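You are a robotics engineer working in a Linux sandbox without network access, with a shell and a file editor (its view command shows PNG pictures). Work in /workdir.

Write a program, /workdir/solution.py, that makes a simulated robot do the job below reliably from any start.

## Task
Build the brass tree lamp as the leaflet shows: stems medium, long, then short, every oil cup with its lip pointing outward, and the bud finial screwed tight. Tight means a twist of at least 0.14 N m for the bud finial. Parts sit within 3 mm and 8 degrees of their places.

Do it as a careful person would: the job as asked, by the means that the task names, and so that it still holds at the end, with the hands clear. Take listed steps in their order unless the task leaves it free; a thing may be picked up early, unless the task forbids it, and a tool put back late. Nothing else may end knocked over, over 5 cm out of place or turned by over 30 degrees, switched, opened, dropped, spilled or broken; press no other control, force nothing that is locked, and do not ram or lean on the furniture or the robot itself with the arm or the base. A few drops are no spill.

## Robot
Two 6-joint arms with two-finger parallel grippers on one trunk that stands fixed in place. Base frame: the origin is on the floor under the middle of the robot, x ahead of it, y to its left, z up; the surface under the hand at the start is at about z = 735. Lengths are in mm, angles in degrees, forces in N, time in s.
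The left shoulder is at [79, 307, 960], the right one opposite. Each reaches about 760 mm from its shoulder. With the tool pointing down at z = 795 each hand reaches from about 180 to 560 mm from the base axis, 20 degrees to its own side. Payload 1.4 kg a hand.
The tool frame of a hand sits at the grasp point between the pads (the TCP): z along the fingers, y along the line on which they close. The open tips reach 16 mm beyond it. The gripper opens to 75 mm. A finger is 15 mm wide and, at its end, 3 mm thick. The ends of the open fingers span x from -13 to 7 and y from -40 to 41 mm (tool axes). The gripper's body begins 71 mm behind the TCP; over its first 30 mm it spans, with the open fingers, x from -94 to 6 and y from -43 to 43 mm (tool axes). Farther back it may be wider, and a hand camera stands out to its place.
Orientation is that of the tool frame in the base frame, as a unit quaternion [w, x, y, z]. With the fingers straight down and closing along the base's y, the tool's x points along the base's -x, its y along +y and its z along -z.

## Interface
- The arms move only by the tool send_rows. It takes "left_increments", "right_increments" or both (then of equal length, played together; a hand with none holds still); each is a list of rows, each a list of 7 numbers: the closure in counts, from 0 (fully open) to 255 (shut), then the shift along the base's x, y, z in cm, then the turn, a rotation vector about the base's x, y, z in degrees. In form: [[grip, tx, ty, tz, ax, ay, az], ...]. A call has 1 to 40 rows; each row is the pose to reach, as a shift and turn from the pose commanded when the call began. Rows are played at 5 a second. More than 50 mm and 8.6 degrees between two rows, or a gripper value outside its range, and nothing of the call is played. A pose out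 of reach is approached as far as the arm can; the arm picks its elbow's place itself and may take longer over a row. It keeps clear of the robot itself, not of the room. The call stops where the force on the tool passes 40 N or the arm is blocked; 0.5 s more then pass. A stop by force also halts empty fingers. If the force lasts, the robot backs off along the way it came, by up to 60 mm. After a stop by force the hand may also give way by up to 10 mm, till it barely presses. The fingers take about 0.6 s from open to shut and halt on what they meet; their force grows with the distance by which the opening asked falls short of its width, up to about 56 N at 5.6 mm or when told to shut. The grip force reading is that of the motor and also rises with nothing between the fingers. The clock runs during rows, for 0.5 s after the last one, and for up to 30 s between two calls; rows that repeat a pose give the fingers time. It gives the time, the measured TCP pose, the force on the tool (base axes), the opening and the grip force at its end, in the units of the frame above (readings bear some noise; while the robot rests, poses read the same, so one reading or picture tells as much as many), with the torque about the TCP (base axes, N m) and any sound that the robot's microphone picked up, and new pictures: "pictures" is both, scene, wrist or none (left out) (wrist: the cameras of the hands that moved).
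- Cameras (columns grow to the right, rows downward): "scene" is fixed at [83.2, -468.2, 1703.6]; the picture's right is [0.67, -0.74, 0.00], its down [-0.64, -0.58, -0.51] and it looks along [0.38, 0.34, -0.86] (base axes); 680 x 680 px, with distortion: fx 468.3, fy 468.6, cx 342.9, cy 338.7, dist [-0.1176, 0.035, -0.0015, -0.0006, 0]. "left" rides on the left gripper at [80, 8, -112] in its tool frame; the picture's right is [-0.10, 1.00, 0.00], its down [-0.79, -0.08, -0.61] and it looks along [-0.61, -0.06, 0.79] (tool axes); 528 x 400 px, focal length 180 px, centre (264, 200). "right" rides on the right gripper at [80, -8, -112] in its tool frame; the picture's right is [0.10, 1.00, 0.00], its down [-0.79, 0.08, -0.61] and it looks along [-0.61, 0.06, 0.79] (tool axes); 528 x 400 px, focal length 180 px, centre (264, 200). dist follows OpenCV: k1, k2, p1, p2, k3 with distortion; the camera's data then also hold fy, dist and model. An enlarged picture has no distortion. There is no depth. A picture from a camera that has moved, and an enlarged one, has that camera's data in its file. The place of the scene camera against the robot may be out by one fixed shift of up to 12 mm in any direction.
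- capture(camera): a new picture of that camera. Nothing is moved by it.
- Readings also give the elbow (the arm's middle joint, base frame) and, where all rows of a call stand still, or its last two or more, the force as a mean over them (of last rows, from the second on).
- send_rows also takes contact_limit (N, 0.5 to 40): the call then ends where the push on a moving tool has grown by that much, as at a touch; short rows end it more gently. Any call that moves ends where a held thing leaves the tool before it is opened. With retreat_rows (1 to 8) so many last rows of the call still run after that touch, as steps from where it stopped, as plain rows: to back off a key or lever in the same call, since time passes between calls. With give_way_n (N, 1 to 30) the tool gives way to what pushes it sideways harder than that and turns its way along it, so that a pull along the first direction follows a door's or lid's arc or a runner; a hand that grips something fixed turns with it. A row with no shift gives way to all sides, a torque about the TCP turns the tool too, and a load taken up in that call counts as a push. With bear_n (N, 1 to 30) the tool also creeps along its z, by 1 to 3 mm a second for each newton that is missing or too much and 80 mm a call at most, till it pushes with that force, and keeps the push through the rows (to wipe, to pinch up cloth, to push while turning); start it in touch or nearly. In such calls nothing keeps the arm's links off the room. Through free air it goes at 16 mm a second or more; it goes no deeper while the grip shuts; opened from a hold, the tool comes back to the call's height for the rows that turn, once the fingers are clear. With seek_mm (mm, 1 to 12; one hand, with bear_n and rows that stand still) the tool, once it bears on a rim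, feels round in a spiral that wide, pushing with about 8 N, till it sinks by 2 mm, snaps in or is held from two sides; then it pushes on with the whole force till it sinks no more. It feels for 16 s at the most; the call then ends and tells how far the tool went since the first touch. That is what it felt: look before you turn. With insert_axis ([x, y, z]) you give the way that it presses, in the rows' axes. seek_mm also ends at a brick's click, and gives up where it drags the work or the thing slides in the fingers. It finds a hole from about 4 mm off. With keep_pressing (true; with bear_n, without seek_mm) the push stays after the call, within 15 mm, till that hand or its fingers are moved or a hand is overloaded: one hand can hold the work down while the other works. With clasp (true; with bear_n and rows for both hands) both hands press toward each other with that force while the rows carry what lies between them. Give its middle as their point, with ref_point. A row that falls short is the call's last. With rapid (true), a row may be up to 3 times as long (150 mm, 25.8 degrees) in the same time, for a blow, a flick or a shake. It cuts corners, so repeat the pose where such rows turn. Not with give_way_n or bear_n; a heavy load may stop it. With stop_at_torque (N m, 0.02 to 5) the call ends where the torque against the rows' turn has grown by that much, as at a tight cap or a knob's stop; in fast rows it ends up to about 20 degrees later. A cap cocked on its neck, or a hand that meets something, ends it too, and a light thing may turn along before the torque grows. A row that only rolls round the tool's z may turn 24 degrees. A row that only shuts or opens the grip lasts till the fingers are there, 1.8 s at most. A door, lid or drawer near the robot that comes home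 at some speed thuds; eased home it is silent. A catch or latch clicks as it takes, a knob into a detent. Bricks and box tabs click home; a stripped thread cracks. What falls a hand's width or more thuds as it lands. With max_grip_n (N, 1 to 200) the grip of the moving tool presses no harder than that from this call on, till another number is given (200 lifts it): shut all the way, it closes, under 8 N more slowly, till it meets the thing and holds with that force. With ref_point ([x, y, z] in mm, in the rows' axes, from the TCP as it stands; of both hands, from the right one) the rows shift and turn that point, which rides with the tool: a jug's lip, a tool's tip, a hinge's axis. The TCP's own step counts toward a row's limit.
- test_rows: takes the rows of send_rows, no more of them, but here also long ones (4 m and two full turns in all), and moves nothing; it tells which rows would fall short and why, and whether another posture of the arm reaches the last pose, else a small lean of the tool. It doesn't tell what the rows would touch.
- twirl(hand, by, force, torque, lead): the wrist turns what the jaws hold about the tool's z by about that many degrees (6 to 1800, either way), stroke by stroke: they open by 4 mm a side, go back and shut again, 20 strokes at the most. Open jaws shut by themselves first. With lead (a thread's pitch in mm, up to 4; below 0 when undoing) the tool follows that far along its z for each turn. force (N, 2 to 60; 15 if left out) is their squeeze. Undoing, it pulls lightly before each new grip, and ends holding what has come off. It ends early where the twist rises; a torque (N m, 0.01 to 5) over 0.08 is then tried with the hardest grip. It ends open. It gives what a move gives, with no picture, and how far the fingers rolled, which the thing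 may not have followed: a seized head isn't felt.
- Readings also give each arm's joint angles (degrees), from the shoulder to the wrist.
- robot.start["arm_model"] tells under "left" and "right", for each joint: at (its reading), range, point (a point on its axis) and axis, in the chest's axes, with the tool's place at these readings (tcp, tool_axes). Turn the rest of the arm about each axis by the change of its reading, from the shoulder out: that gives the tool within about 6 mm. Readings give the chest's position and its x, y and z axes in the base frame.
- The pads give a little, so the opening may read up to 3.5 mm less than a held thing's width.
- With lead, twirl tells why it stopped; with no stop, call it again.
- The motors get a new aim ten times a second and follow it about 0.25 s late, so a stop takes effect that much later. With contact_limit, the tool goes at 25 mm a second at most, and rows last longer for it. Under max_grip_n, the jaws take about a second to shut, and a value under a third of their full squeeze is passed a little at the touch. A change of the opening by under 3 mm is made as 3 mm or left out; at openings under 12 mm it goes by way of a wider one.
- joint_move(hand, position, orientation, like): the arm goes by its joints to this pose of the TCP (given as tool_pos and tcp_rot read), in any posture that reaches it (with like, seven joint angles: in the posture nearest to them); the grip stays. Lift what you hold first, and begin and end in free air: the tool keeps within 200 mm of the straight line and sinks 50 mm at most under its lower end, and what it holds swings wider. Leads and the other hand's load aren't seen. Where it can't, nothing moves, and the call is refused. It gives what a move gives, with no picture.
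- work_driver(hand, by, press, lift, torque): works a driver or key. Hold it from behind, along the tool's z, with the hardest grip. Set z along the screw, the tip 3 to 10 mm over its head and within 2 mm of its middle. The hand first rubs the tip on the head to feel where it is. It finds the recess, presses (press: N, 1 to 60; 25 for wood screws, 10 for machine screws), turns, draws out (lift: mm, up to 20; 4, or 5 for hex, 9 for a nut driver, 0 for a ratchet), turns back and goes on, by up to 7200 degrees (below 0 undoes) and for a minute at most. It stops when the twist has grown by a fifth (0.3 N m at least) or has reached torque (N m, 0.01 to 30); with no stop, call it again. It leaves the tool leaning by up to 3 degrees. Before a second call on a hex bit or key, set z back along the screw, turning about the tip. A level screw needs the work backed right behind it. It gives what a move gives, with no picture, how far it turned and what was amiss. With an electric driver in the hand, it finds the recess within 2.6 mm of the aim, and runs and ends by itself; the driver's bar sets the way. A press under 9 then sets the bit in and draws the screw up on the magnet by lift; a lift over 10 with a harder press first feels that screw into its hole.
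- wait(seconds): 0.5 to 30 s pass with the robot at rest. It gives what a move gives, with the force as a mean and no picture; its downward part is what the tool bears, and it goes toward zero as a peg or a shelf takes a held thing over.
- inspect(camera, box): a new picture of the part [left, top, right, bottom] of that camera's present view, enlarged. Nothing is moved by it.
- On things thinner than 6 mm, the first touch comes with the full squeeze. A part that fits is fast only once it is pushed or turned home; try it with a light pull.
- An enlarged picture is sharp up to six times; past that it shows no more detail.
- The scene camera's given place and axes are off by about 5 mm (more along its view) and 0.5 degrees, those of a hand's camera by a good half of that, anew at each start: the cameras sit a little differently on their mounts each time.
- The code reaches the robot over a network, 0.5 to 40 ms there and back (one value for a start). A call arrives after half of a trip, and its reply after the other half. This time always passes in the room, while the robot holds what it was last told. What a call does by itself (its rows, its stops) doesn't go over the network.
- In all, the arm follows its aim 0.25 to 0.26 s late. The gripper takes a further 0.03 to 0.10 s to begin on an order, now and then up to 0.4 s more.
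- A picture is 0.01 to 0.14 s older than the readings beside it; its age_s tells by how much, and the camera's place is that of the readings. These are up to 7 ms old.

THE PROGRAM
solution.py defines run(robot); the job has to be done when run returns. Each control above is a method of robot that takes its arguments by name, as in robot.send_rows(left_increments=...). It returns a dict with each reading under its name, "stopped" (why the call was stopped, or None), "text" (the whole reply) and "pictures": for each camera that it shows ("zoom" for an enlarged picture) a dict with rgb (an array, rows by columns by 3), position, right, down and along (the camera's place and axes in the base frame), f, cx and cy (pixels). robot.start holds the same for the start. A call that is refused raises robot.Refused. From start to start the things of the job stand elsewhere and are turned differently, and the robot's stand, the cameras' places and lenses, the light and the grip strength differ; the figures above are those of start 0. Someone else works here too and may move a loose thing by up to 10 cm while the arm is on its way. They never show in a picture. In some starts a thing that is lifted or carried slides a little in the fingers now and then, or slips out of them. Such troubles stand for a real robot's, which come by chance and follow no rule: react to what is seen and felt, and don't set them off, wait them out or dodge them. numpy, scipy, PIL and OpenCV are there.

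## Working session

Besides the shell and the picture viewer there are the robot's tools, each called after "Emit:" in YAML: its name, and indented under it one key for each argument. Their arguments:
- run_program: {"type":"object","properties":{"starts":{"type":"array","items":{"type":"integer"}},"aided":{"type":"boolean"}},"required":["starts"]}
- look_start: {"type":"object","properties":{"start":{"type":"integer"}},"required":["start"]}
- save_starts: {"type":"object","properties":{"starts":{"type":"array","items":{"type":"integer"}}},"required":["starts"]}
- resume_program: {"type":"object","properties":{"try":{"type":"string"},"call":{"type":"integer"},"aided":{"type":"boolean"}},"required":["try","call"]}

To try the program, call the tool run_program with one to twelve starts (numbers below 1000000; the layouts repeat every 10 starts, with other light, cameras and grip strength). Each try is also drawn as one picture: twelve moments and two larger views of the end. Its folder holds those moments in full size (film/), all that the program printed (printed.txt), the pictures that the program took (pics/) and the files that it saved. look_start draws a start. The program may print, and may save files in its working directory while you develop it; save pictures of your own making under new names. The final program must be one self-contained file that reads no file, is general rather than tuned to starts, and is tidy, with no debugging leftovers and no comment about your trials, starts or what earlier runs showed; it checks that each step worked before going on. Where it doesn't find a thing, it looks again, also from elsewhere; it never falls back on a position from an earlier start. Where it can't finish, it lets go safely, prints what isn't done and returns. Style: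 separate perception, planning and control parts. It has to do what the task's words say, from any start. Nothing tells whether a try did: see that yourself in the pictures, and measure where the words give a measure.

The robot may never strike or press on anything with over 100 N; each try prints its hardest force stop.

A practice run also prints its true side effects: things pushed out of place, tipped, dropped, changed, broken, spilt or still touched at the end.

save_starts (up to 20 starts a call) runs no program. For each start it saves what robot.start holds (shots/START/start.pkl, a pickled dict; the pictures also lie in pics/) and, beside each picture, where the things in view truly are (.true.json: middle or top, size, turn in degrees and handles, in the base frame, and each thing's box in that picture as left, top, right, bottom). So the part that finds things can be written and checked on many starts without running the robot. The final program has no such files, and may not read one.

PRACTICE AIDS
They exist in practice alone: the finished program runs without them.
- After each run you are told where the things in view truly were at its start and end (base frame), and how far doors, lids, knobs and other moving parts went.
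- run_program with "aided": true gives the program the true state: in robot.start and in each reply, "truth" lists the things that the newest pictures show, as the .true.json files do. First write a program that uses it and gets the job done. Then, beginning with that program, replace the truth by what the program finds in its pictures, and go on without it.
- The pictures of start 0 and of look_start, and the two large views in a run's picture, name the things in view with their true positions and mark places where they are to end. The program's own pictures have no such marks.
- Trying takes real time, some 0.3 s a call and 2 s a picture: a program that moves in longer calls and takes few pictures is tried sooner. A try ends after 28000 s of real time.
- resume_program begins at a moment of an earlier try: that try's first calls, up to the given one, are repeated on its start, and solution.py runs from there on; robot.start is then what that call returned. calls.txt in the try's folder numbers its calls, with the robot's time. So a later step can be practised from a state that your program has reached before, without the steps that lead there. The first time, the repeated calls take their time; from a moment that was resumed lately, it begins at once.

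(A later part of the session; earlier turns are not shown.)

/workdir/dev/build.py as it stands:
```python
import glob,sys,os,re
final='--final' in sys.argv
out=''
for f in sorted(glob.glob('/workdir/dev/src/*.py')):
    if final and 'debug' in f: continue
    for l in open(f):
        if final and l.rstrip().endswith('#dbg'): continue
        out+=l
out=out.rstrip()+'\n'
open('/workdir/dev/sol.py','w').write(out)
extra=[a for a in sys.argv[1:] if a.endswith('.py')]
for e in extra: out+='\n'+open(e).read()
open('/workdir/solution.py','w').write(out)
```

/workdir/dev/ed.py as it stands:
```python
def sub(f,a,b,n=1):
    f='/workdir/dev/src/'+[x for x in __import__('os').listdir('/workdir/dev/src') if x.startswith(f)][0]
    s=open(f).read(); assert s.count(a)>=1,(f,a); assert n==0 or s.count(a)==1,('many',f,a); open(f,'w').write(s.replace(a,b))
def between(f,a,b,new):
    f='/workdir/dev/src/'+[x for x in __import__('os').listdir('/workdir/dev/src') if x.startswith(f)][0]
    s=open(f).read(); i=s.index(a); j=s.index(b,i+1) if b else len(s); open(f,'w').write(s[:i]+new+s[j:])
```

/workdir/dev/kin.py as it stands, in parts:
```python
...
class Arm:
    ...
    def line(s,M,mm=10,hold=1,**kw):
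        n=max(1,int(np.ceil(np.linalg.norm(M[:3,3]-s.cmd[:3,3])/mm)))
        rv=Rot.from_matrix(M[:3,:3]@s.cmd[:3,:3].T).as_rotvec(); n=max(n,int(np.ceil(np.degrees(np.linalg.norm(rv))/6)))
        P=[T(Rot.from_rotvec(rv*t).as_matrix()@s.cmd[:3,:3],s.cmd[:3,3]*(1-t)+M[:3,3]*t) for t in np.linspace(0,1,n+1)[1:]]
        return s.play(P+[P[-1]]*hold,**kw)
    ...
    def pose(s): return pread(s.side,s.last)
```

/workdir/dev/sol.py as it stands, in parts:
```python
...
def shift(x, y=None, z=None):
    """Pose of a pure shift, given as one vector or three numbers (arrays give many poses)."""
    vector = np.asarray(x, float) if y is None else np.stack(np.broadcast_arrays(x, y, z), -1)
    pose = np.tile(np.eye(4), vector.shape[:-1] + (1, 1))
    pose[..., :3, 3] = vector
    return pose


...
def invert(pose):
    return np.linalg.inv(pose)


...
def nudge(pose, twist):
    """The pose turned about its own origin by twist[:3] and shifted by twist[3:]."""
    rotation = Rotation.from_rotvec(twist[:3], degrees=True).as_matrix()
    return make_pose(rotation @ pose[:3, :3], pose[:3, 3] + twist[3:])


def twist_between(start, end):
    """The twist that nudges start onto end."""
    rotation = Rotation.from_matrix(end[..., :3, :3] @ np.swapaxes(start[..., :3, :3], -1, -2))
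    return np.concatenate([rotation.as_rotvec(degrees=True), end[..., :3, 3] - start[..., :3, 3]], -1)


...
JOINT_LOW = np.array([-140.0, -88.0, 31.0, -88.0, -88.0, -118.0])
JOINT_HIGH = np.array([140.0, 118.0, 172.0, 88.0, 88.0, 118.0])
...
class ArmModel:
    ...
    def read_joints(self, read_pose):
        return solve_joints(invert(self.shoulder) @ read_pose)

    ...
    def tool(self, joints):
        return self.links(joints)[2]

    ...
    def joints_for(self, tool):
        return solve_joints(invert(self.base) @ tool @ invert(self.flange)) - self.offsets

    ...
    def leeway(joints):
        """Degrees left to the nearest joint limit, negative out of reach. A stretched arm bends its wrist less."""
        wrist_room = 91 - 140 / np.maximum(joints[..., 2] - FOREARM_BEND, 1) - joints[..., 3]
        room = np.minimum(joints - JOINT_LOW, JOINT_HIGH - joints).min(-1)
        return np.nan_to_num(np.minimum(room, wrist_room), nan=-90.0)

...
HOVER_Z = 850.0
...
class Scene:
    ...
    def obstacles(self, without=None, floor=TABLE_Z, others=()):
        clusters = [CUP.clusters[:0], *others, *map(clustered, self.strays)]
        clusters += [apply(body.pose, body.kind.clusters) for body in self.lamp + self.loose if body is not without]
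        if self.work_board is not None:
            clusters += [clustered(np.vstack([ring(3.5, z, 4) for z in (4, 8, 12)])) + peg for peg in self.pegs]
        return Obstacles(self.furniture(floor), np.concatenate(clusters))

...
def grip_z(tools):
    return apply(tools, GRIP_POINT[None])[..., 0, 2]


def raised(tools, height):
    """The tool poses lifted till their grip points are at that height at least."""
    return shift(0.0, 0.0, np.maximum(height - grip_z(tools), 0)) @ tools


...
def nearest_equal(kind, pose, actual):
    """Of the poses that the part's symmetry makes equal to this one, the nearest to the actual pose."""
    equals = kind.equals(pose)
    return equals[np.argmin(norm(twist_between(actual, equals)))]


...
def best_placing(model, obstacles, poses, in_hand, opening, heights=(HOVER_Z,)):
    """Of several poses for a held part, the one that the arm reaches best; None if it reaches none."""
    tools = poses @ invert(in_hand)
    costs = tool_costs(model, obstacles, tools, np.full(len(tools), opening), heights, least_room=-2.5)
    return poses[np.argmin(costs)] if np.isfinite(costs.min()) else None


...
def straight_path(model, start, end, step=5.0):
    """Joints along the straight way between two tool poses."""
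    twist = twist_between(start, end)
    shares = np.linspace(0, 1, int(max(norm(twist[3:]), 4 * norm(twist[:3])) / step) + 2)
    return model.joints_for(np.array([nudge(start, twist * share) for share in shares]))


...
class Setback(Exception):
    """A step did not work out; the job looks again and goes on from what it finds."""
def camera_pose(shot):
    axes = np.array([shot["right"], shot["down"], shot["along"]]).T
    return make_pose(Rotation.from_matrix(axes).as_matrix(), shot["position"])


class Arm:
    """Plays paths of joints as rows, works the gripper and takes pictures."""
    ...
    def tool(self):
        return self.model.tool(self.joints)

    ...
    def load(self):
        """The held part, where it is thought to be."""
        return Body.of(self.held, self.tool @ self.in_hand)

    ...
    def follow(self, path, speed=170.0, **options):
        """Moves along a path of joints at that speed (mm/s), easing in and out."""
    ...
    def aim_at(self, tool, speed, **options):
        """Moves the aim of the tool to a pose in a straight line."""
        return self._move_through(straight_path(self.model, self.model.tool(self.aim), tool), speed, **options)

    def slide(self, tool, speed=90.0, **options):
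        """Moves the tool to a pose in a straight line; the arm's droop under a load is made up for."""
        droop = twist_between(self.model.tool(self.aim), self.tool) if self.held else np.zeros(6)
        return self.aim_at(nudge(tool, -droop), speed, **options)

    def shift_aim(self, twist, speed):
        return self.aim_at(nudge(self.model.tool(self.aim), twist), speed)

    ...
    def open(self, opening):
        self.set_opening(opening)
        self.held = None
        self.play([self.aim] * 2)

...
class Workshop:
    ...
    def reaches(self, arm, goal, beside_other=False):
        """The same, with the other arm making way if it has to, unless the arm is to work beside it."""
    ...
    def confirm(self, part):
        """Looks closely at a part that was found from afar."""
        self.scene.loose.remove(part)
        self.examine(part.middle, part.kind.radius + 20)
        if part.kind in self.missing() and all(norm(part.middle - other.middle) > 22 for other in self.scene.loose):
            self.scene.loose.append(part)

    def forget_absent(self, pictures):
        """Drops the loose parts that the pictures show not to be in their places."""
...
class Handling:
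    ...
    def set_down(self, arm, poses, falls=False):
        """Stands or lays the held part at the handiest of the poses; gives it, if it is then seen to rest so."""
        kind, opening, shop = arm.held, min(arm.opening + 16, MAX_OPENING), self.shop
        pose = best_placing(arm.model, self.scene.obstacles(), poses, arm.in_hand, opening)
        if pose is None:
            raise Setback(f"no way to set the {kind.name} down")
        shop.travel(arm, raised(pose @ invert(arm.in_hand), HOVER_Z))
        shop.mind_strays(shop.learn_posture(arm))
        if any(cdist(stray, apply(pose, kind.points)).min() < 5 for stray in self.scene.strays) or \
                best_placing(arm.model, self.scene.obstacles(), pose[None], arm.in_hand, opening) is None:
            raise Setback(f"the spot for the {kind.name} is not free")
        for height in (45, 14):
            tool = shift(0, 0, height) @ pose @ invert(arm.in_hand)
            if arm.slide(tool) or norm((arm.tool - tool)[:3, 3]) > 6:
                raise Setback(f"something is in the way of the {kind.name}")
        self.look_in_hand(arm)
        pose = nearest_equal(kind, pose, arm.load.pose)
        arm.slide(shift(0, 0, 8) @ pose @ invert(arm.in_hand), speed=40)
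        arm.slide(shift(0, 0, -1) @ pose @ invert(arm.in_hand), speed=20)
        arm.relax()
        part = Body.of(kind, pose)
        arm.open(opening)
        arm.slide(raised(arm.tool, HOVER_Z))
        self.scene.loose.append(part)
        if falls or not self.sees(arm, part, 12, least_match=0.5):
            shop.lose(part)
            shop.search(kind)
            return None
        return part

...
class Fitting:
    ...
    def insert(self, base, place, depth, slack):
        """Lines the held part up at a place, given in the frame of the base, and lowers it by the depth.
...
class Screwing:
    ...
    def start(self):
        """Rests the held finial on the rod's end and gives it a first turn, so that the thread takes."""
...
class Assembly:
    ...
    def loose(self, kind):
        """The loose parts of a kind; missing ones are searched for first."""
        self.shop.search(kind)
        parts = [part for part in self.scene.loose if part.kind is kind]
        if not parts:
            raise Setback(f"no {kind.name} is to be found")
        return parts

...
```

```bash
cd /workdir && sed -n 60,197p dev/src/a_geometry.py; tail -15 runs/031_start152/calls.txt | cut -c1-400; cat runs/031_start152/printed.txt | cut -c1-200
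```

```text
    pose = shift(position)
    pose[:3, :3] = rotation
    return pose


def invert(pose):
    return np.linalg.inv(pose)


def apply(pose, points):
    return points @ np.swapaxes(pose[..., :3, :3], -1, -2) + pose[..., None, :3, 3]


def nudge(pose, twist):
    """The pose turned about its own origin by twist[:3] and shifted by twist[3:]."""
    rotation = Rotation.from_rotvec(twist[:3], degrees=True).as_matrix()
    return make_pose(rotation @ pose[:3, :3], pose[:3, 3] + twist[3:])


def twist_between(start, end):
    """The twist that nudges start onto end."""
    rotation = Rotation.from_matrix(end[..., :3, :3] @ np.swapaxes(start[..., :3, :3], -1, -2))
    return np.concatenate([rotation.as_rotvec(degrees=True), end[..., :3, 3] - start[..., :3, 3]], -1)


def norm(vector):
    return np.linalg.norm(vector, axis=-1)


def wrap(angle, period=360.0):
    return (angle + period / 2) % period - period / 2


def bearing(vector):
    return np.degrees(np.arctan2(vector[..., 1], vector[..., 0]))


def heading(angle):
    return turn("z", angle)[..., :3, 0]


def angle_between(a, b):
    return np.degrees(np.arctan2(norm(np.cross(a, b)), np.sum(a * b, -1)))


def tilt_of(pose):
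    return angle_between(pose[..., :3, 2], UP)


def aligned(pose, axis):
    """The pose turned the shortest way till its z lies along the axis."""
    normal = np.cross(pose[:3, 2], axis)
    angle = angle_between(pose[:3, 2], axis)
    return nudge(pose, np.r_[normal / max(norm(normal), 1e-9) * angle, 0, 0, 0])


def tool_attitude(azimuth, pitch):
    """Fingers leaning by pitch from straight down toward the azimuth, closing level."""
    return turn("z", azimuth) @ turn("y", 180.0 - np.asarray(pitch))


def ring(radius, height, count=48):
    return radius * heading(np.arange(count) * 360.0 / count) + height * UP


def box(xs, ys, zs):
    return np.array(list(itertools.product(xs, ys, zs)), float)


def lathe(profile, count=48):
    """Convex pieces of the solid that a (radius, height) profile sweeps round z."""
    runs = [list(profile[:2])]
    for radius, height in profile[2:]:
        (r0, h0), (r1, h1) = runs[-1][-2:]
        if (r1 - r0) * (height - h1) < (h1 - h0) * (radius - r1):
            runs.append([(r1, h1)])
        runs[-1].append((radius, height))
    return [np.vstack([ring(r, h, count) for r, h in run]) for run in runs]


def strip(stations, low, high):
    """Flat convex piece along x, from (x, half width) stations."""
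    return np.vstack([box([x], [-half, half], [low, high]) for x, half in stations])


def thinned(points, spacing):
    return points[np.unique(np.round(points / spacing), axis=0, return_index=True)[1]]


def clustered(points, cell=24.0, size=40):
    """The points in compact groups of equal size, as one array."""
    labels = np.unique(np.floor(points / cell), axis=0, return_inverse=True)[1].ravel()
    groups = [points[labels == label] for label in np.unique(labels)]
    return np.array([np.resize(group[i:i + size], (size, 3))
                     for group in groups for i in range(0, len(group), size)]).reshape(-1, size, 3)


class Convex:
    """A convex solid, for distances, lines of sight and points spread over its surface."""

    def __init__(self, corners):
        self.corners = corners
        self.hull = ConvexHull(corners)
        self.planes = thinned(self.hull.equations, np.array([0.01, 0.01, 0.01, 0.1]))

    def distance(self, points):
        """A lower bound of the distance from outside; negative inside."""
        heights = self.planes[:, :3] @ points.reshape(-1, 3).T + self.planes[:, 3:]
        return heights.max(0).reshape(points.shape[:-1])

    def hides(self, origin, points, margin=0.0):
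        """Which of the points have the solid between them and the origin."""
        rate = (points - origin) @ self.planes[:, :3].T
        room = margin - self.planes[:, 3] - self.planes[:, :3] @ origin
        reach = room / np.where(np.abs(rate) < 1e-9, 1e-9, rate)
        enters = np.where(rate < 0, reach, 0).max(1)
        leaves = np.where(rate >= 0, reach, 1).min(1)
        return enters < np.minimum(leaves, 1)

    def surface(self, spacing):
        points = []
        for a, b, c in self.corners[self.hull.simplices]:
            count = int(max(norm(a - b), norm(b - c), norm(c - a)) / spacing) + 2
            u, v = np.triu_indices(count)
            points.append(a + np.outer(count - 1 - v, b - a) / (count - 1) + np.outer(u, c - a) / (count - 1))
        return thinned(np.vstack([self.corners] + points), spacing)


class Shell:
    """The convex solids of one rigid thing, with a few points on their surfaces."""

    def __init__(self, pieces):
        self.solids = [Convex(piece) for piece in pieces]
        self.points = thinned(np.vstack([solid.surface(35.0) for solid in self.solids]), 1.0)
        self.middle = (self.points.max(0) + self.points.min(0)) / 2
        self.radius = norm(self.points - self.middle).max()


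692 942.3 s send_rows
693 944.1 s send_rows
694 946.0 s send_rows
695 946.0 s inspect
696 949.1 s send_rows
697 949.1 s capture
698 950.5 s send_rows
699 951.6 s send_rows
700 951.7 s inspect
701 953.2 s send_rows
702 954.5 s send_rows
703 955.5 s send_rows
704 956.6 s send_rows
705 959.9 s send_rows
706 964.0 s send_rows
Setback in fitting the medium stem: the medium stem slipped out of the fingers
Setback in fitting the medium stem: the medium stem is not under the hand
Setback in setting a cup on the four-armed crown: the oil cup slipped out of the fingers
Setback in setting a cup on the four-armed crown: the oil cup did not stay in its place
Setback in setting a cup on the four-armed crown: the oil cup slipped out of the fingers
Setback in setting a cup on the three-armed crown: the oil cup is not where it was
Setback in setting a cup on the three-armed crown: the oil cup is not where it was
Setback in setting a cup on the three-armed crown: a pose is out of reach
Setback in setting a cup on the three-armed crown: a pose is out of reach
Setback in setting a cup on the three-armed crown: a pose is out of reach
Setback in setting a cup on the three-armed crown: a pose is out of reach
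Setback in setting a cup on the three-armed crown: a pose is out of reach
Setback in setting a cup on the three-armed crown: a pose is out of reach
Setback in setting a cup on the three-armed crown: a pose is out of reach
Setback in setting a cup on the three-armed crown: a pose is out of reach
Setback in setting a cup on the three-armed crown: a pose is out of reach
Setback in setting a cup on the three-armed crown: a pose is out of reach
Setback in setting a cup on the three-armed crown: a pose is out of reach
Setback in setting a cup on the three-armed crown: a pose is out of reach
Setback in setting a cup on the three-armed crown: a pose is out of reach
Setback in setting a cup on the three-armed crown: a pose is out of reach
Setback in setting a cup on the three-armed crown: a pose is out of reach
Setback in setting a cup on the three-armed crown: a pose is out of reach
Setback in setting a cup on the three-armed crown: a pose is out of reach
Setback in setting a cup on the three-armed crown: a pose is out of reach
Setback in setting a cup on the three-armed crown: a pose is out of reach
Setback in letting go: a pose is out of reach
Setback in letting go: a pose is out of reach
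Not done: setting a cup on the three-armed crown; fitting the short stem; fitting the bud finial; tightening the finial
```

```bash
cd /workdir && grep -n "class ArmModel" -A110 dev/src/b_models.py; sed -n 300,330p dev/src/d_planning.py; sed -n 255,278p dev/src/g_build.py; ls runs/031_start152 | head; ls runs/031_start152/pics | tail
```

```text
150:class ArmModel:
151-    """Kinematics of one arm, with the errors that lie between its readings and the truth."""
152-
153-    ERROR_SPREAD = np.array([0.6, 1.0, 2.0, 25, 25, 10] + [2.0] * 6 + [0.3] * 3 + [1.0] * 3)
154-
155-    def __init__(self, shoulder, mount):
156-        self.shoulder, self.mount = shift(shoulder), mount
157-        self.sightings = []
158-        self.errors = np.zeros(18)
159-        self._use(self.errors)
160-
161-    def _use(self, errors):
162-        self.base = nudge(self.shoulder, errors[:6])
163-        self.offsets = errors[6:12]
164-        self.flange = nudge(np.eye(4), errors[12:])
165-
166-    def read_joints(self, read_pose):
167-        return solve_joints(invert(self.shoulder) @ read_pose)
168-
169-    def read_pose(self, joints):
170-        return self.shoulder @ link_poses(joints)[2]
171-
172-    def links(self, joints):
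173-        forearm, wrist, tool = link_poses(joints + self.offsets)
174-        return self.base @ forearm, self.base @ wrist, self.base @ tool @ self.flange
175-
176-    def tool(self, joints):
177-        return self.links(joints)[2]
178-
179-    def camera(self, joints):
180-        return self.tool(joints) @ self.mount
181-
182-    def shells(self, joints, opening):
183-        forearm, wrist, tool = self.links(joints)
184-        return hand_shells(tool, opening) + [(wrist, WRIST), (forearm, LOWER_ARM)]
185-
186-    def joints_for(self, tool):
187-        return solve_joints(invert(self.base) @ tool @ invert(self.flange)) - self.offsets
188-
189-    @staticmethod
190-    def leeway(joints):
191-        """Degrees left to the nearest joint limit, negative out of reach. A stretched arm bends its wrist less."""
192-        wrist_room = 91 - 140 / np.maximum(joints[..., 2] - FOREARM_BEND, 1) - joints[..., 3]
193-        room = np.minimum(joints - JOINT_LOW, JOINT_HIGH - joints).min(-1)
194-        return np.nan_to_num(np.minimum(room, wrist_room), nan=-90.0)
195-
196-    def learn(self, joints, camera, covariance):
197-        """Takes in one measured camera pose and fits the errors to all of them."""
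198-        covariance = covariance + np.diag([0.12] * 3 + [0.7] * 3) ** 2
199-        self.sightings.append((joints, camera, np.linalg.cholesky(np.linalg.inv(covariance)).T))
200-        all_joints, cameras, weights = (np.array(column) for column in zip(*self.sightings))
201-
202-        def misfit(scaled):
203-            self._use(scaled * self.ERROR_SPREAD)
204-            return np.r_[scaled, (weights @ twist_between(self.camera(all_joints), cameras)[..., None]).ravel()]
205-
206-        best = least_squares(misfit, self.errors / self.ERROR_SPREAD, loss="soft_l1", f_scale=3.0,
207-                             ftol=1e-3, max_nfev=20)
208-        self.errors = best.x * self.ERROR_SPREAD
209-        self._use(self.errors)
210-
211-

    falls: the part is meant to tip over when it is let go at the stop.
    """

    def __init__(self, arm, part, grasp, index, cost, stop, falls=False):
        grasps = grasps_of(part.kind)
        self.arm, self.part, self.grasp, self.cost, self.stop, self.falls = arm, part, grasp, cost, stop, falls
        self.width, self.opening = grasps.widths[index], grasps.openings[index]


def free_spots(scene, obstacles, kind, arms, margin, slack=0.0):
    """Places, well apart, with level room for a part, less the slack; those handy for all the arms come first."""
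    table_end = scene.work_board.pose[1, 3] - TABLE_END
    spots = box(np.arange(280, 560, 12.0), np.arange(table_end + kind.radius + 60, 300, 12.0), [BOARD_Z])
    room = (cdist(spots[:, :2], obstacles.centres[:, :2]) - obstacles.radii / 2).min(1)
    room = np.minimum(room, scene.easel.distance(spots) + 7) - kind.radius
    reach = cdist(spots[:, :2], [arm.model.shoulder[:2, 3] for arm in arms])
    awkward = (((reach - 390) / 90) ** 2).max(1) - np.minimum(room, 90) / 25
    chosen = []
    for index in np.argsort(awkward):
        spot, edge = spots[index], scene.edge_distance(spots[index])
        level = edge < -margin or edge > kind.radius + 8
        if room[index] > 15 - slack and level and all(norm(spot - other) > 70 for other in chosen):
            chosen.append(spot)
            yield np.r_[spot[:2], scene.support(spot)]


def resting_at(kind, attitudes, spot):
    """The poses in which a part, turned like the attitudes, rests with its middle over the spot."""
    centred = shift(-apply(attitudes, kind.middle[None])[..., 0, :]) @ attitudes
    return shift(spot - UP * apply(centred, kind.corners)[..., 2:].min(-2)) @ centred
        self.builder.relax()
        show_now(self.shop, self.builder, 'seated')  #dbg
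        self.builder.open(self.builder.opening + 16)
        self.scene.fitted.append(part)
        self.shop.withdraw(self.builder)
        if not self.check(base, part):
            self.unchecked = base, part
            raise Setback(f"the {part.kind.name} did not stay in its place")

    def thread(self):
        """Slides the held stem or crown down the rod."""
        builder, seat = self.builder, self.scene.seat(self.builder.held)
        down = self.start_on_rod(14, 4.0)
        for short, speed in ((16, 50), (4, 18)):
            builder.push(down * max(builder.load.pose[2, 3] - seat[2, 3] - short, 1), speed)
        self.release()

    def seat_cup(self, crown, socket):
        """Lowers the held cup into the socket; if the crown has crept round, the cup brings it back."""
        builder, scene, place = self.builder, self.scene, invert(crown.pose) @ socket
        if best_placing(builder.model, scene.obstacles(), socket[None], builder.in_hand, builder.opening + 16,
                        [hover_height(socket)]) is None:
            raise Setback("the cup does not sit well in the fingers")
        self.unchecked = crown, Body.of(CUP, socket)
calls.txt
film
film.png
pics
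printed.txt
solution.py
737_zoom.json
737_zoom.png
739_zoom.json
739_zoom.png
744_zoom.json
744_zoom.png
746_left.json
746_left.png
750_zoom.json
750_zoom.png
```

```bash
cd /workdir && cat dev/bo.py | head -30; cat runs/031_start152/pics/750_zoom.json; cat runs/031_start152/pics/746_left.json; sed -n 105,150p dev/src/b_models.py; cat dev/mock.py | head -150
```

```text
import sys,pickle,glob,os,re
sys.path.insert(0,'dev')
from sol import *
from tw import load
def ck(path):
    class U(pickle.Unpickler):
        def persistent_load(s,i): return KINDS[i[1:]] if i[0]=='K' else None if i=='R' else globals()[i[1:]]
    return U(open(path,'rb')).load()
if __name__=='__main__':
  for run in sys.argv[1:]:
    ns=sorted(int(os.path.basename(p)[:-4]) for p in glob.glob(f'runs/{run}/ck/*.pkl'))
    A=ck(f'runs/{run}/ck/{ns[1]}.pkl'); B=ck(f'runs/{run}/ck/{ns[-1]}.pkl'); s=A.scene
    rel=invert(s.work_board.pose)@s.parts_board.pose
    L=[l for l in open(f'runs/{run}/log.txt') if 'fit learn_posture' in l and int(l[1:].split()[0])>ns[1]]
    R=np.array([[float(x) for x in re.findall(r'-?\d+\.\d*',l.split('] [')[-1])] for l in L])
    print(run[4:],'work',s.work_board.pose[:2,3],'%.1f'%bearing(s.work_board.pose[:3,0]),'rel',rel[:2,3],'%.2f'%bearing(rel[:3,0]),'rms',np.sqrt((R**2).mean(0)))
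    print('     err',B.builder.model.errors.round(1))
{"position": [283.7, 48.1, 918.3], "right": [0.9812, -0.175, 0.0813], "down": [-0.1888, -0.9583, 0.2142], "along": [0.0404, -0.2256, -0.9734], "f": 719.4, "cx": 292.0, "cy": 224.0, "age_s": 0.083}{"position": [283.4, 50.1, 997.4], "right": [0.9812, -0.172, 0.0874], "down": [-0.1875, -0.9569, 0.2218], "along": [0.0454, -0.2341, -0.9712], "f": 179.8, "cx": 264.0, "cy": 200.0, "age_s": 0.091}HAND_PIECES = [box((-94, 8), (-44, 44), (-95, -64)),
               np.vstack([ring(32, z, 8) + [-44, 0, 0] for z in (-90, -200)]),
               box((-92, -70), (-22, 22), (-112, -90))]
CAMERA_PIECES = [box((-15, 80), (-6, 6), (-130, -118)),
                 np.vstack([box([x], (-22, 22), [z]) for x, z in ((76, -122), (92, -103), (107, -118), (91, -137))])]
FINGER, HAND, CAMERA = Shell(FINGER_PIECES), Shell(HAND_PIECES), Shell(CAMERA_PIECES)
WRIST = Shell([box((-105, 35), (-40, 40), (-45, 39)), box((-43, 43), (-43, 43), (-117, -40))])
LOWER_ARM = Shell([box((-56, 42), (-44, 44), (-FOREARM, 0))])


def finger_poses(opening):
    """Both fingers in the tool frame; the second is the mirror image of the first."""
    return [np.diag([1.0, side, 1.0, 1.0]) @ shift(0.0, np.asarray(opening) / 2, 0.0) for side in (1, -1)]


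def hand_shells(tool, opening):
    return [(tool, HAND), (tool, CAMERA)] + [(tool @ finger, FINGER) for finger in finger_poses(opening)]


def link_poses(joints):
    """Poses of forearm, wrist and tool in the shoulder's frame."""
    q = np.moveaxis(np.asarray(joints, float), -1, 0)
    elbow = turn("z", q[0]) @ shift(20, 0, 0) @ turn("y", q[1]) @ shift(0, 0, UPPER_ARM)
    forearm = elbow @ turn("y", q[2] - FOREARM_BEND) @ shift(0, 0, FOREARM)
    wrist = forearm @ turn("y", q[3] + FOREARM_BEND) @ shift(0, 0, WRIST_LINK)
    return forearm, wrist, wrist @ turn("x", q[4]) @ turn("z", q[5]) @ shift(WRIST_TO_TCP)


def solve_joints(tool):
    """Elbow-up joints for tool poses in the shoulder's frame; NaN where out of reach."""
    wrist = tool[..., :3, 3] - tool[..., :3, :3] @ WRIST_TO_TCP
    yaw = bearing(wrist)
    axes = turn("z", -yaw) @ tool
    pitch = np.arctan2(axes[..., 0, 2], axes[..., 2, 2]) % (2 * np.pi)
    out = norm(wrist[..., :2]) - 20 - WRIST_LINK * np.sin(pitch)
    high = wrist[..., 2] - WRIST_LINK * np.cos(pitch)
    cosine = (out ** 2 + high ** 2 - UPPER_ARM ** 2 - FOREARM ** 2) / (2 * UPPER_ARM * FOREARM)
    bend = np.arccos(np.where(np.abs(cosine) <= 1, cosine, np.nan))
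    lean = np.arctan2(out, high) - np.arctan2(FOREARM * np.sin(bend), UPPER_ARM + FOREARM * cosine)
    elbow = bend + np.radians(FOREARM_BEND)
    rest = [lean, elbow, pitch - lean - elbow, -np.arcsin(axes[..., 1, 2].clip(-1, 1)),
            np.arctan2(axes[..., 1, 0], axes[..., 1, 1])]
    return np.stack([yaw, *np.degrees(rest)], -1)


class ArmModel:
"""Local stand-in for the robot: kinematics with errors + flat renderer. usage: mock.py layout [seed] [move] [slip]"""
import sys,os,runpy,pickle,json,time,traceback
os.environ['OMP_NUM_THREADS']='1'
sys.path.insert(0,'/workdir/dev')
import io,contextlib
with contextlib.redirect_stdout(io.StringIO()):
    from p1 import *
class Refused(Exception): pass
class Mock:
    Refused=Refused
    def __init__(s,layout,seed,flags):
        s.rng=rng=np.random.default_rng(seed); s.flags=flags; st=pickle.load(open(f'/workdir/shots/{layout}/start.pkl','rb')); s.sc=scene_of(layout,rng); s.t=0; s.A={}
        while sum(b.kind is CUP for b in s.sc.loose)<7:
            p=s.sc.parts_board.pose[:3,3]+[rng.uniform(-80,80),rng.uniform(0,140),0]
            if min(norm(b.middle[:2]-p[:2])-b.kind.radius for b in s.sc.loose)>40: s.sc.loose.append(Body.of(CUP,shift(p)@turn('z',rng.uniform(0,360))))
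        s.parts=s.sc.loose
        for side in('left','right'):
            a=A(side); a.cmd=pread(side,st); a.mount=invert(a.cmd)@cam_pose(st['pictures'][side]); a.model.mount=nudge(a.mount,rng.normal(size=6)*[.2,.2,.2,2.3,1.5,1.8])
            a.model._use(rng.normal(size=18)*([.4]*3+[7]*3+[1.7]*6+[0]*6)); a.q=a.model.read_joints(a.cmd); a.open=75.; a.held=None; s.A[side]=a
        s.start={**s.read(),'arm_model':st['arm_model'],'chest position':st['chest position'],'pictures':{k:s.shot(k) for k in s.A},'truth':[]}
    def read(s,stopped=None):
        r={'time':s.t,'stopped':stopped,'text':''}
        for k,a in s.A.items():
            P=a.model.read_pose(a.q); r[k+'_tool_pos']=list(P[:3,3]+s.rng.normal(size=3)*.1); r[k+'_tcp_rot']=list(np.roll(Rotation.from_matrix(P[:3,:3]).as_quat(),1))
            r[k+'_gripper_width']=a.open; r[k+'_contact_force']=list(s.rng.normal(size=3)); r[k+'_moment']=list(s.rng.normal(size=3)*.03); r[k+'_finger_force']=0.
        return r
    def shot(s,side,b=(0,0,528,400)):
        a=s.A[side]; k=528/(b[2]-b[0]); f=179.8*k; c=(np.array([264,200])-b[:2])*k; C=a.model.camera(a.q); im=np.empty((800,1056,3),np.uint8); im[:]=(120,150,190); L=[]
        def add(P,col,bias=0):
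            l=apply(invert(C),P)
            if l[:,2].max()<12: return
            if l[:,2].min()<12:
                i,j=np.nonzero((l[:,2]>12)[:,None]&(l[:,2]<=12)[None]); t=((12-l[i,2])/(l[j,2]-l[i,2]))[:,None]; l=np.vstack([l[l[:,2]>12],l[i]*(1-t)+l[j]*t])
            L.append((norm(l.mean(0))+bias,cv2.convexHull((((c+f*l[:,:2]/l[:,2:])*2-.5)*16).round().astype(np.int32)),col))
        for bd in s.sc.boards: add(apply(bd.pose,bd.pieces[0]),(70,110,75),1e4)
        for bd in [s.sc.foot]+s.parts:
            n0=len(L)
            for p in bd.pieces: add(apply(bd.pose,p),(120,100,30) if bd.kind is CUP else (200,160,50))
            if bd.kind is CUP and len(L)>n0 and (C[:3,3]-bd.pose[:3,3])@bd.pose[:3,2]>24:
                d=min(x[0] for x in L[n0:]); n1=len(L)
                for p in CUP_TOP: add(apply(bd.pose,p),(215,170,60))
                for p in CUP_MOUTH: add(apply(bd.pose,p),(110,85,25))
                for p in WICK: add(apply(bd.pose,p),(235,230,220))
                L[n1:]=[(d-.01-1e-4*i,)+x[1:] for i,x in enumerate(L[n1:])]
        for o in s.A.values():
            T=o.model.tool(o.q)
            for F in finger_poses(o.open):
                for p in FINGER_PIECES: add(apply(T@F,p),(45,45,45),-100*(o is a))
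            for p in HAND_PIECES: add(apply(T,p),(45,45,45))
        for _,h,col in sorted(L,key=lambda x:-x[0]): cv2.fillConvexPoly(im,h,col,shift=4)
        R=a.model.read_pose(a.q)@a.mount
        return dict(rgb=cv2.GaussianBlur(cv2.resize(im,(528,400),interpolation=cv2.INTER_AREA),(0,0),.6),f=f,cx=c[0],cy=c[1],position=list(R[:3,3]),right=list(R[:3,0]),down=list(R[:3,1]),along=list(R[:3,2]))
    def capture(s,camera): return {'text':'','pictures':{camera:s.shot(camera)}}
    def inspect(s,camera,box):
        assert 0<=box[0]<box[2]<=528 and 0<=box[1]<box[3]<=400,box
        return {'text':'','pictures':{'zoom':s.shot(camera,np.array(box))}}
    def wait(s,seconds): s.t+=seconds; return s.read()
    def settle(s,b):
        P=b.pose
        if b.kind.reversible and P[2,2]<-.7: P=P@shift(b.kind.middle)@turn('y',180)@shift(-b.kind.middle)
        foot=s.sc.foot.pose[:3,3]; up=aligned(P,UP)
        if norm(P[:2,3]-foot[:2])<4 and tilt_of(P)<10:
            z=787+sum(o.kind.height for o in s.parts if o is not b and norm(o.pose[:2,3]-foot[:2])<1)
            if b.kind is FINIAL: z=max(z,min(P[2,3]+.3,975))
            print('   MOCK on rod',b.kind.name,'off',P[:3,3]-[*foot[:2],z],'tilt %.1f yaw %.0f'%(tilt_of(P),bearing(P[:3,0]))); b.pose=make_pose(up[:3,:3],[*foot[:2],z]); return
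        for o in s.parts:
            for S in sockets_of(o):
                if b.kind is CUP and norm(S[:2,3]-P[:2,3])<4: print('   MOCK in socket',twist_between(S,P)); b.pose=make_pose(up[:3,:3],S[:3,3]); return
        if tilt_of(P)<20: P=up
        dz=s.sc.support(b.middle)-apply(P,b.kind.corners)[:,2].min(); b.pose=shift(0,0,dz)@P; print('   MOCK set down',b.kind.name,b.middle,'fall %.1f'%-dz)
    def send_rows(s,pictures=None,**kw):
        (key,rows),=[(k,v) for k,v in kw.items() if k.endswith('increments')]; a=s.A[key.split('_')[0]]; assert 1<=len(rows)<=40; c0=prev=a.cmd; stopped=None
        for r in rows:
            assert 0<=r[0]<=255; P=nudge(c0,np.r_[r[4:],np.array(r[1:4])*10]); t=twist_between(prev,P); assert norm(t[:3])<=8.6 and norm(t[3:])<=50,t; prev=P
            q=a.model.read_joints(P); assert a.model.leeway(q)>-1.5,q; a.q=q; T=a.model.tool(q); want=75*(1-r[0]/255); s.t+=.2
            if a.held:
                a.held.pose=T@a.inh
                if want>a.open: b=a.held; a.held=None; s.settle(b)
                elif norm(a.held.middle[:2]-s.sc.foot.pose[:2,3])<8: pass
                elif 'slip' in s.flags and s.rng.random()<.02: a.inh=nudge(a.inh,s.rng.normal(size=6)*[0,4,0,2,0,2]); print('   MOCK slide')
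                elif 'drop' in s.flags and s.rng.random()<.004: b=a.held; a.held=None; print('   MOCK DROP'); s.settle(b); stopped='the held thing left the tool'; a.open=0; break
            if not a.held:
                for b in s.parts if want<a.open else []:
                    l=apply(invert(T)@b.pose,b.kind.corners if b.kind is not CUP and not b.kind.reach else np.vstack(b.pieces[:2] if b.kind.reach else b.pieces[:-1])); m=(l[:,2]<16)&(l[:,0]<7)&(l[:,2]>-20)&(l[:,0]>-20)
                    g=apply(invert(T)@b.pose,np.array([[0,0,b.kind.grip_height],b.kind.middle]))
                    if norm((g-GRIP_POINT)*[1,.6,1]).min()<7 and want<np.ptp(l[m,1]):
                        print('   MOCK grip',b.kind.name,g[0]-GRIP_POINT); a.held=b; a.inh=shift(0,-(l[m,1].max()+l[m,1].min())/2,0)@invert(T)@b.pose; want=np.ptp(l[m,1])-.5; break
                a.open=want
            sc=copy.copy(s.sc); sc.loose=[b for b in s.parts if b is not a.held and norm(apply(invert(T),b.middle[None])[0]-GRIP_POINT)>18]
            c=sc.obstacles().clearance(a.model.shells(q[None],a.open))[0]
            if c<0.3:
                sh=a.model.shells(q[None],a.open); ob=sc.obstacles()
                who=[('solid%d'%i,k) for i,so in enumerate(ob.solids) for k in range(len(sh)) if Obstacles([so],ob.clusters[:0]).clearance([sh[k]])[0]<.3]+[(b.kind.name,k) for b in sc.loose+[sc.foot] for k in range(len(sh)) if Obstacles([],apply(b.pose,b.kind.clusters)).clearance([sh[k]])[0]<.3]
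                print('   MOCK COLLISION %.1f'%c,a.side,T[:3,3],'z',T[:3,2],who)
            if 'move' in s.flags:
                for b in s.parts:
                    if 130<norm(b.middle-T[:3,3])<170 and b.middle[2]<780 and not hasattr(b,'mv'):
                        b.mv=1
                        for _ in range(20*(s.rng.random()<.3)):
                            p=b.middle+heading(s.rng.uniform(0,360))*s.rng.uniform(40,100)
                            if 330<p[0]<600 and abs(s.sc.edge_distance(p))>20 and p[1]<s.sc.parts_board.pose[1,3]+150 and min(norm(o.points[:,:2]-p[:2]).min() for o in s.parts+[s.sc.foot] if o is not b)>b.kind.radius+10: b.pose=shift(p-b.middle)@b.pose; print('   MOCK MOVED'); s.settle(b); break
        if 'stop_at_torque' in kw:
            s.strokes=getattr(s,'strokes',0)+1
            if s.strokes>19: stopped='the torque grew'
        elif getattr(s,'strokes',0)>19 and a.held and a.held.kind is FINIAL and len(rows)<3: a.q=a.model.read_joints(nudge(prev,np.r_[0,0,5.,0,0,0]))
        a.cmd=prev; s.t+=.5; a.q=a.q+s.rng.normal(size=6)*.06
        if a.held: a.held.pose=a.model.tool(a.q)@a.inh
        return s.read(stopped)
if __name__=='__main__':
    os.chdir('/workdir'); m=Mock(int(sys.argv[1]),int(sys.argv[2]) if len(sys.argv)>2 else 0,sys.argv[3:]); d='/tmp/mock'+sys.argv[1]; os.system(f'rm -rf {d}; mkdir -p {d}'); os.chdir(d)
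    runpy.run_path('/workdir/solution.py')['run'](m); print('mock time',m.t,'cpu',time.process_time())
```

```bash
cd /workdir && cat > /tmp/q.py <<'E'
import sys,json,pickle,glob
sys.path.insert(0,'dev')
from bo import *
np.set_printoptions(precision=1,suppress=True,linewidth=150)
st=pickle.load(open('shots/2/start.pkl','rb'))
class R: start=st
a=Arm(R,'left')
for f in ('746_left','750_zoom'):
    j=json.load(open(f'runs/031_start152/pics/{f}.json'))
    P=camera_pose(j)@invert(a.read_mount)
    q=a.model.read_joints(P); print(f,P[:3,3],q,a.model.leeway(q))
print(JOINT_LOW,JOINT_HIGH)
for dz in range(-20,130,10):
    q=a.model.read_joints(shift(0,0,dz)@P); print(dz,q,a.model.leeway(q))
E
python3 /tmp/q.py; ls shots | head -30; grep -n "" runs/031_start152/calls.txt | sed -n 1,4p
```

```text
746_left [290.5  22.2 862.3] [-62.   47.9  72.4  77.1 -18.8  28.2] 10.868907526158694
750_zoom [290.1  21.4 782.9] [-62.1  56.2  76.5  65.3 -18.8  28.3] 22.715795433700663
[-140.  -88.   31.  -88.  -88. -118.] [140. 118. 172.  88.  88. 118.]
-20 [-62.1  58.7  76.8  62.5 -18.8  28.3] 25.462281538863053
-10 [-62.1  57.4  76.7  63.9 -18.8  28.3] 24.113019789036635
0 [-62.1  56.2  76.5  65.3 -18.8  28.3] 22.715795433700663
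10 [-62.1  55.1  76.2  66.7 -18.8  28.3] 21.2716864689055
20 [-62.1  54.   75.8  68.2 -18.8  28.3] 19.78161481418384
30 [-62.1  52.9  75.3  69.8 -18.8  28.3] 18.24632650940586
40 [-62.1  51.9  74.7  71.3 -18.8  28.3] 16.666367421518075
50 [-62.1  51.   74.1  73.  -18.8  28.3] 15.042053724218277
60 [-62.1  50.1  73.3  74.6 -18.8  28.3] 13.373436037550405
70 [-62.1  49.3  72.4  76.3 -18.8  28.3] 11.660255602091453
80 [-62.1  48.5  71.4  78.1 -18.8  28.3] 9.901890144462584
90 [-62.1  47.9  70.2  79.9 -18.8  28.3] 8.097286058164826
100 [-62.1  47.3  69.   81.8 -18.8  28.3] 6.244871999398413
110 [-62.1  46.7  67.6  83.7 -18.8  28.3] 4.342446686816089
120 [-62.1  46.3  66.1  85.6 -18.8  28.3] 2.3870300903523685
0
1
10
11
12
13
14
15
16
17
18
19
2
3
4
5
6
7
8
9
1:1 2.2 s send_rows
2:2 2.2 s inspect
3:3 4.6 s send_rows
4:4 4.6 s inspect
```

```bash
cd /workdir && cat dev/ed.py; ls dev/e*.py | tail -3; cat > dev/e71.py <<'E'
from ed import *
sub('e_','''    def shift_aim(self, twist, speed):
''','''    def lift(self, height):
        """Raises the grip point straight toward that height, as far as the arm reaches."""
        tools = raised(self.tool, np.linspace(grip_z(self.tool), height, 20))
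        within = np.logical_and.accumulate(self.model.leeway(self.model.joints_for(tools[1:])) > 0)
        if within.any():
            self.aim_at(tools[within.sum()], 90.0)

    def shift_aim(self, twist, speed):
''')
E
grep -n "raised(arm.tool" dev/src/*.py; cat runs/031_start155/printed.txt
```

```text
def sub(f,a,b,n=1):
    f='/workdir/dev/src/'+[x for x in __import__('os').listdir('/workdir/dev/src') if x.startswith(f)][0]
    s=open(f).read(); assert s.count(a)>=1,(f,a); assert n==0 or s.count(a)==1,('many',f,a); open(f,'w').write(s.replace(a,b))
def between(f,a,b,new):
    f='/workdir/dev/src/'+[x for x in __import__('os').listdir('/workdir/dev/src') if x.startswith(f)][0]
    s=open(f).read(); i=s.index(a); j=s.index(b,i+1) if b else len(s); open(f,'w').write(s[:i]+new+s[j:])
dev/ev7.py
dev/ev8.py
dev/ev9.py
dev/src/g_build.py:70:        arm.slide(raised(arm.tool, height))
dev/src/g_build.py:96:        arm.slide(raised(arm.tool, HOVER_Z))
dev/src/g_build.py:555:                arm.slide(raised(arm.tool, HOVER_Z))
Setback in fitting the four-armed crown: the four-armed crown needs another grasp
Setback in fitting the four-armed crown: the four-armed crown and its place are not to be seen
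The lamp is built and the finial is tight.
```

```bash
cd /workdir && cat > dev/e71.py <<'E'
from ed import *
between('e_','    def slide(self, tool, speed=90.0','    def shift_aim','''    def _aim_for(self, tool):
        """The aim that brings the tool to a pose, with the arm's droop under a load made up for."""
        return nudge(tool, -twist_between(self.model.tool(self.aim), self.tool)) if self.held else tool

    def slide(self, tool, speed=90.0, **options):
        """Moves the tool to a pose in a straight line."""
        return self.aim_at(self._aim_for(tool), speed, **options)

    def lift(self, height):
        """Raises the grip point straight toward that height, as far as the arm reaches."""
        path = straight_path(self.model, self.model.tool(self.aim), self._aim_for(raised(self.tool, height)))
        leeway = self.model.leeway(path)
        path = path[np.logical_and.accumulate(leeway >= min(leeway[0], 0))]
        if len(path) > 1:
            self.follow(path, 90.0)

''')
sub('g_','arm.slide(raised(arm.tool, height))','arm.lift(height)')
sub('g_','''        arm.slide(raised(arm.tool, HOVER_Z))
        self.scene.loose.append(part)
''','''        self.scene.loose.append(part)
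        arm.lift(HOVER_Z)
''')
sub('g_','                arm.slide(raised(arm.tool, HOVER_Z))','                arm.lift(HOVER_Z)')
sub('g_','''        pose = nearest_equal(kind, pose, arm.load.pose)
''','''        pose = nearest_equal(kind, pose, arm.load.pose)
        if best_placing(arm.model, self.scene.obstacles(), pose[None], arm.in_hand, opening) is None:
            raise Setback(f"the {kind.name} has turned in the fingers")
''')
E
cd dev && python3 e71.py && cd .. && python3 dev/lint.py; for l in 2 5; do (timeout 560 python3 dev/mock.py $l 1 move slip drop > /tmp/m$l.txt 2>&1 &) ; done; sleep 240; tail -3 /tmp/m2.txt /tmp/m5.txt
```

```text
used once: []
2623 lines; 0 over 120tail: option used in invalid context -- 3
```

```bash
cd /workdir && sleep 100; for l in 2 5; do grep -v "MOCK grip\|MOCK set down\|in socket\|on rod" /tmp/m$l.txt | tail -n 12 | cut -c1-200; echo; done; ls runs/031_start155/pics | wc -l; grep -c "" runs/031_start155/calls.txt
```

```text
Setback in fitting the short stem: the short stem is not where it was
Setback in fitting the short stem: the short stem is not where it was
Setback in fitting the short stem: the short stem is not where it was
Setback in fitting the short stem: the short stem is not where it was
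Setback in fitting the short stem: the short stem is not where it was
Setback in fitting the short stem: the short stem is not where it was
Setback in fitting the short stem: no short stem is to be found
Setback in fitting the short stem: the short stem is not where it was
Setback in fitting the short stem: the short stem is not where it was
Setback in fitting the short stem: the short stem needs another grasp
Not done: fitting the short stem; fitting the bud finial; tightening the finial
mock time 1250.9000000001208 cpu 219.512670237

Setback in fitting the bud finial: no bud finial is to be found
Setback in fitting the bud finial: no bud finial is to be found
Setback in fitting the bud finial: no bud finial is to be found
Setback in fitting the bud finial: no bud finial is to be found
Setback in fitting the bud finial: no bud finial is to be found
   MOCK COLLISION -0.5 right [ 440.32 -278.51  930.  ] z [ 0.02  0.07 -1.  ] [('oil cup', 3)]
Setback in fitting the bud finial: no bud finial is to be found
Setback in fitting the bud finial: no bud finial is to be found
Setback in fitting the bud finial: no bud finial is to be found
Setback in fitting the bud finial: no bud finial is to be found
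Not done: fitting the bud finial; tightening the finial
mock time 2745.4999999997385 cpu 335.497837737

572
812
```

```bash
cd /workdir && for l in 2 5; do grep -v "MOCK grip\|in socket" /tmp/m$l.txt | uniq -c | tail -n 45 | cut -c1-170; echo; done
```

```text
      1    MOCK MOVED
      1    MOCK set down three-armed crown [ 339.85 -574.54  747.  ] fall 12.0
      1    MOCK set down medium stem [ 411.84 -432.98  769.  ] fall 0.1
      1    MOCK on rod medium stem off [ 0.41 -0.43  5.99] tilt 0.2 yaw -16
      1    MOCK on rod four-armed crown off [ 0.32 -0.47  4.6 ] tilt 0.1 yaw -134
      1    MOCK slide
      1    MOCK MOVED
      1    MOCK set down oil cup [411.28 143.22 759.65] fall -0.0
      1    MOCK MOVED
      1    MOCK set down oil cup [401.17 218.71 759.65] fall -0.0
      1 Setback in setting a cup on the four-armed crown: the oil cup is not where it was
      1    MOCK slide
      1    MOCK set down oil cup [398.04  38.33 759.65] fall 0.1
      1    MOCK set down oil cup [398.21  38.07 759.65] fall -0.4
      1    MOCK on rod long stem off [0.86 1.24 5.87] tilt 0.1 yaw -29
      1    MOCK slide
      1    MOCK on rod three-armed crown off [ 0.24 -0.57  4.51] tilt 0.1 yaw -119
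      1 Setback in setting a cup on the three-armed crown: the oil cup needs another grasp
      1    MOCK set down oil cup [311.94  -5.43 747.65] fall -1.5
      1    MOCK DROP
      1    MOCK set down oil cup [563.22 303.89 759.65] fall 8.3
      1 Setback in setting a cup on the three-armed crown: the oil cup slipped out of the fingers
      2    MOCK COLLISION 0.1 left [563.04 303.5  786.23] z [ 0.14  0.38 -0.91] [('oil cup', 2)]
      1    MOCK DROP
      1    MOCK set down oil cup [562.83 304.11 759.65] fall -0.0
      1 Setback in setting a cup on the three-armed crown: the fingers did not close on the oil cup
      1    MOCK set down oil cup [397.87  36.79 759.65] fall -1.1
      1    MOCK slide
      1    MOCK set down oil cup [399.16  37.37 759.65] fall 0.2
      1    MOCK DROP
      1    MOCK set down oil cup [399.17  37.25 759.65] fall 24.6
      1 Setback in setting a cup on the three-armed crown: the oil cup slipped out of the fingers
      1    MOCK slide
      1    MOCK set down short stem [392.02 -98.52 751.29] fall -1.0
      1    MOCK DROP
      1    MOCK set down short stem [ 432.28 -177.45  754.36] fall 264.2
      1 Setback in fitting the short stem: the short stem slipped out of the fingers
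      7 Setback in fitting the short stem: the short stem is not where it was
      1 Setback in fitting the short stem: the short stem is not under the hand
      7 Setback in fitting the short stem: the short stem is not where it was
      1 Setback in fitting the short stem: no short stem is to be found
      2 Setback in fitting the short stem: the short stem is not where it was
      1 Setback in fitting the short stem: the short stem needs another grasp
      1 Not done: fitting the short stem; fitting the bud finial; tightening the finial
      1 mock time 1250.9000000001208 cpu 219.512670237

      1 Setback in setting a cup on the three-armed crown: the oil cup slipped out of the fingers
      1    MOCK COLLISION -1.9 right [ 549.15 -174.74  914.76] z [ 0.24  0.29 -0.92] [('oil cup', 3)]
      1    MOCK COLLISION -4.8 right [ 554.51 -188.91  906.94] z [ 0.25  0.29 -0.92] [('oil cup', 2), ('oil cup', 3)]
      1    MOCK COLLISION -1.7 right [ 549.52 -175.65  914.25] z [ 0.24  0.29 -0.92] [('oil cup', 3)]
      1    MOCK slide
      1    MOCK set down oil cup [321.56  -4.9  747.65] fall 1.1
      1    MOCK slide
      1    MOCK DROP
      1    MOCK set down oil cup [ 434.78 -138.76  759.65] fall 235.3
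      1 Setback in setting a cup on the three-armed crown: the oil cup slipped out of the fingers
      1    MOCK COLLISION -1.5 left [358.7  313.59 778.91] z [-0.45 -0.12 -0.89] [('oil cup', 2)]
      1    MOCK slide
      1    MOCK set down oil cup [395.52 135.36 759.65] fall -4.2
      3 Setback in setting a cup on the three-armed crown: no way to take the oil cup
      1    MOCK COLLISION 0.0 right [ 426.61 -133.11  863.84] z [ 0.14 -0.54 -0.83] [('oil cup', 2)]
      1    MOCK COLLISION -0.0 right [ 430.33 -138.79  859.39] z [ 0.13 -0.59 -0.8 ] [('oil cup', 2)]
      1    MOCK slide
      1    MOCK COLLISION -0.9 right [ 431.11 -137.68  851.2 ] z [ 0.29 -0.5  -0.81] [('four-armed crown', 2), ('oil cup', 2)]
      1    MOCK COLLISION -2.1 right [ 431.12 -137.68  859.22] z [ 0.29 -0.5  -0.81] [('four-armed crown', 2), ('oil cup', 2)]
      1    MOCK COLLISION -1.7 right [ 432.71 -132.4   870.84] z [ 0.31 -0.46 -0.83] [('oil cup', 2)]
      2    MOCK slide
      1    MOCK set down oil cup [ 373.96 -539.04  747.65] fall -0.2
      2    MOCK slide
      1    MOCK set down short stem [ 440.01 -411.29  761.  ] fall -0.5
      1    MOCK DROP
      1    MOCK set down short stem [ 439.97 -411.63  761.  ] fall 62.6
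      1 Setback in fitting the short stem: the short stem slipped out of the fingers
      1    MOCK on rod short stem off [-0.51  0.26  4.36] tilt 0.2 yaw -1
      1    MOCK slide
      1    MOCK on rod bud finial off [ 1.6  -0.67 -0.3 ] tilt 0.4 yaw -15
      1    MOCK on rod bud finial off [ 0.21 -0.02 -0.3 ] tilt 0.1 yaw -90
      1    MOCK on rod bud finial off [ 0.06 -0.47 -0.3 ] tilt 0.1 yaw 120
      1    MOCK on rod bud finial off [ 0.33 -0.32 -0.3 ] tilt 0.1 yaw -30
      1    MOCK on rod bud finial off [ 0.52 -0.58 -0.3 ] tilt 0.1 yaw -180
      1    MOCK on rod bud finial off [ 1.13 -0.52 -0.3 ] tilt 0.1 yaw 30
      1    MOCK on rod bud finial off [ 2.39 -1.23 -0.3 ] tilt 0.1 yaw -120
      1    MOCK on rod bud finial off [ 3.37 -1.66 -0.3 ] tilt 0.1 yaw 90
      1    MOCK set down bud finial [ 482.68 -212.74  773.  ] fall 222.7
      3    MOCK COLLISION -1.1 right [ 477.55 -221.4   991.13] z [ 0.03  0.67 -0.74] [('lamp foot', 2), ('lamp foot', 3)]
      1 Setback in tightening the finial: the fingers did not close on the finial
     15 Setback in fitting the bud finial: no bud finial is to be found
      1    MOCK COLLISION -0.5 right [ 440.32 -278.51  930.  ] z [ 0.02  0.07 -1.  ] [('oil cup', 3)]
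      4 Setback in fitting the bud finial: no bud finial is to be found
      1 Not done: fitting the bud finial; tightening the finial
      1 mock time 2745.4999999997385 cpu 335.497837737
```

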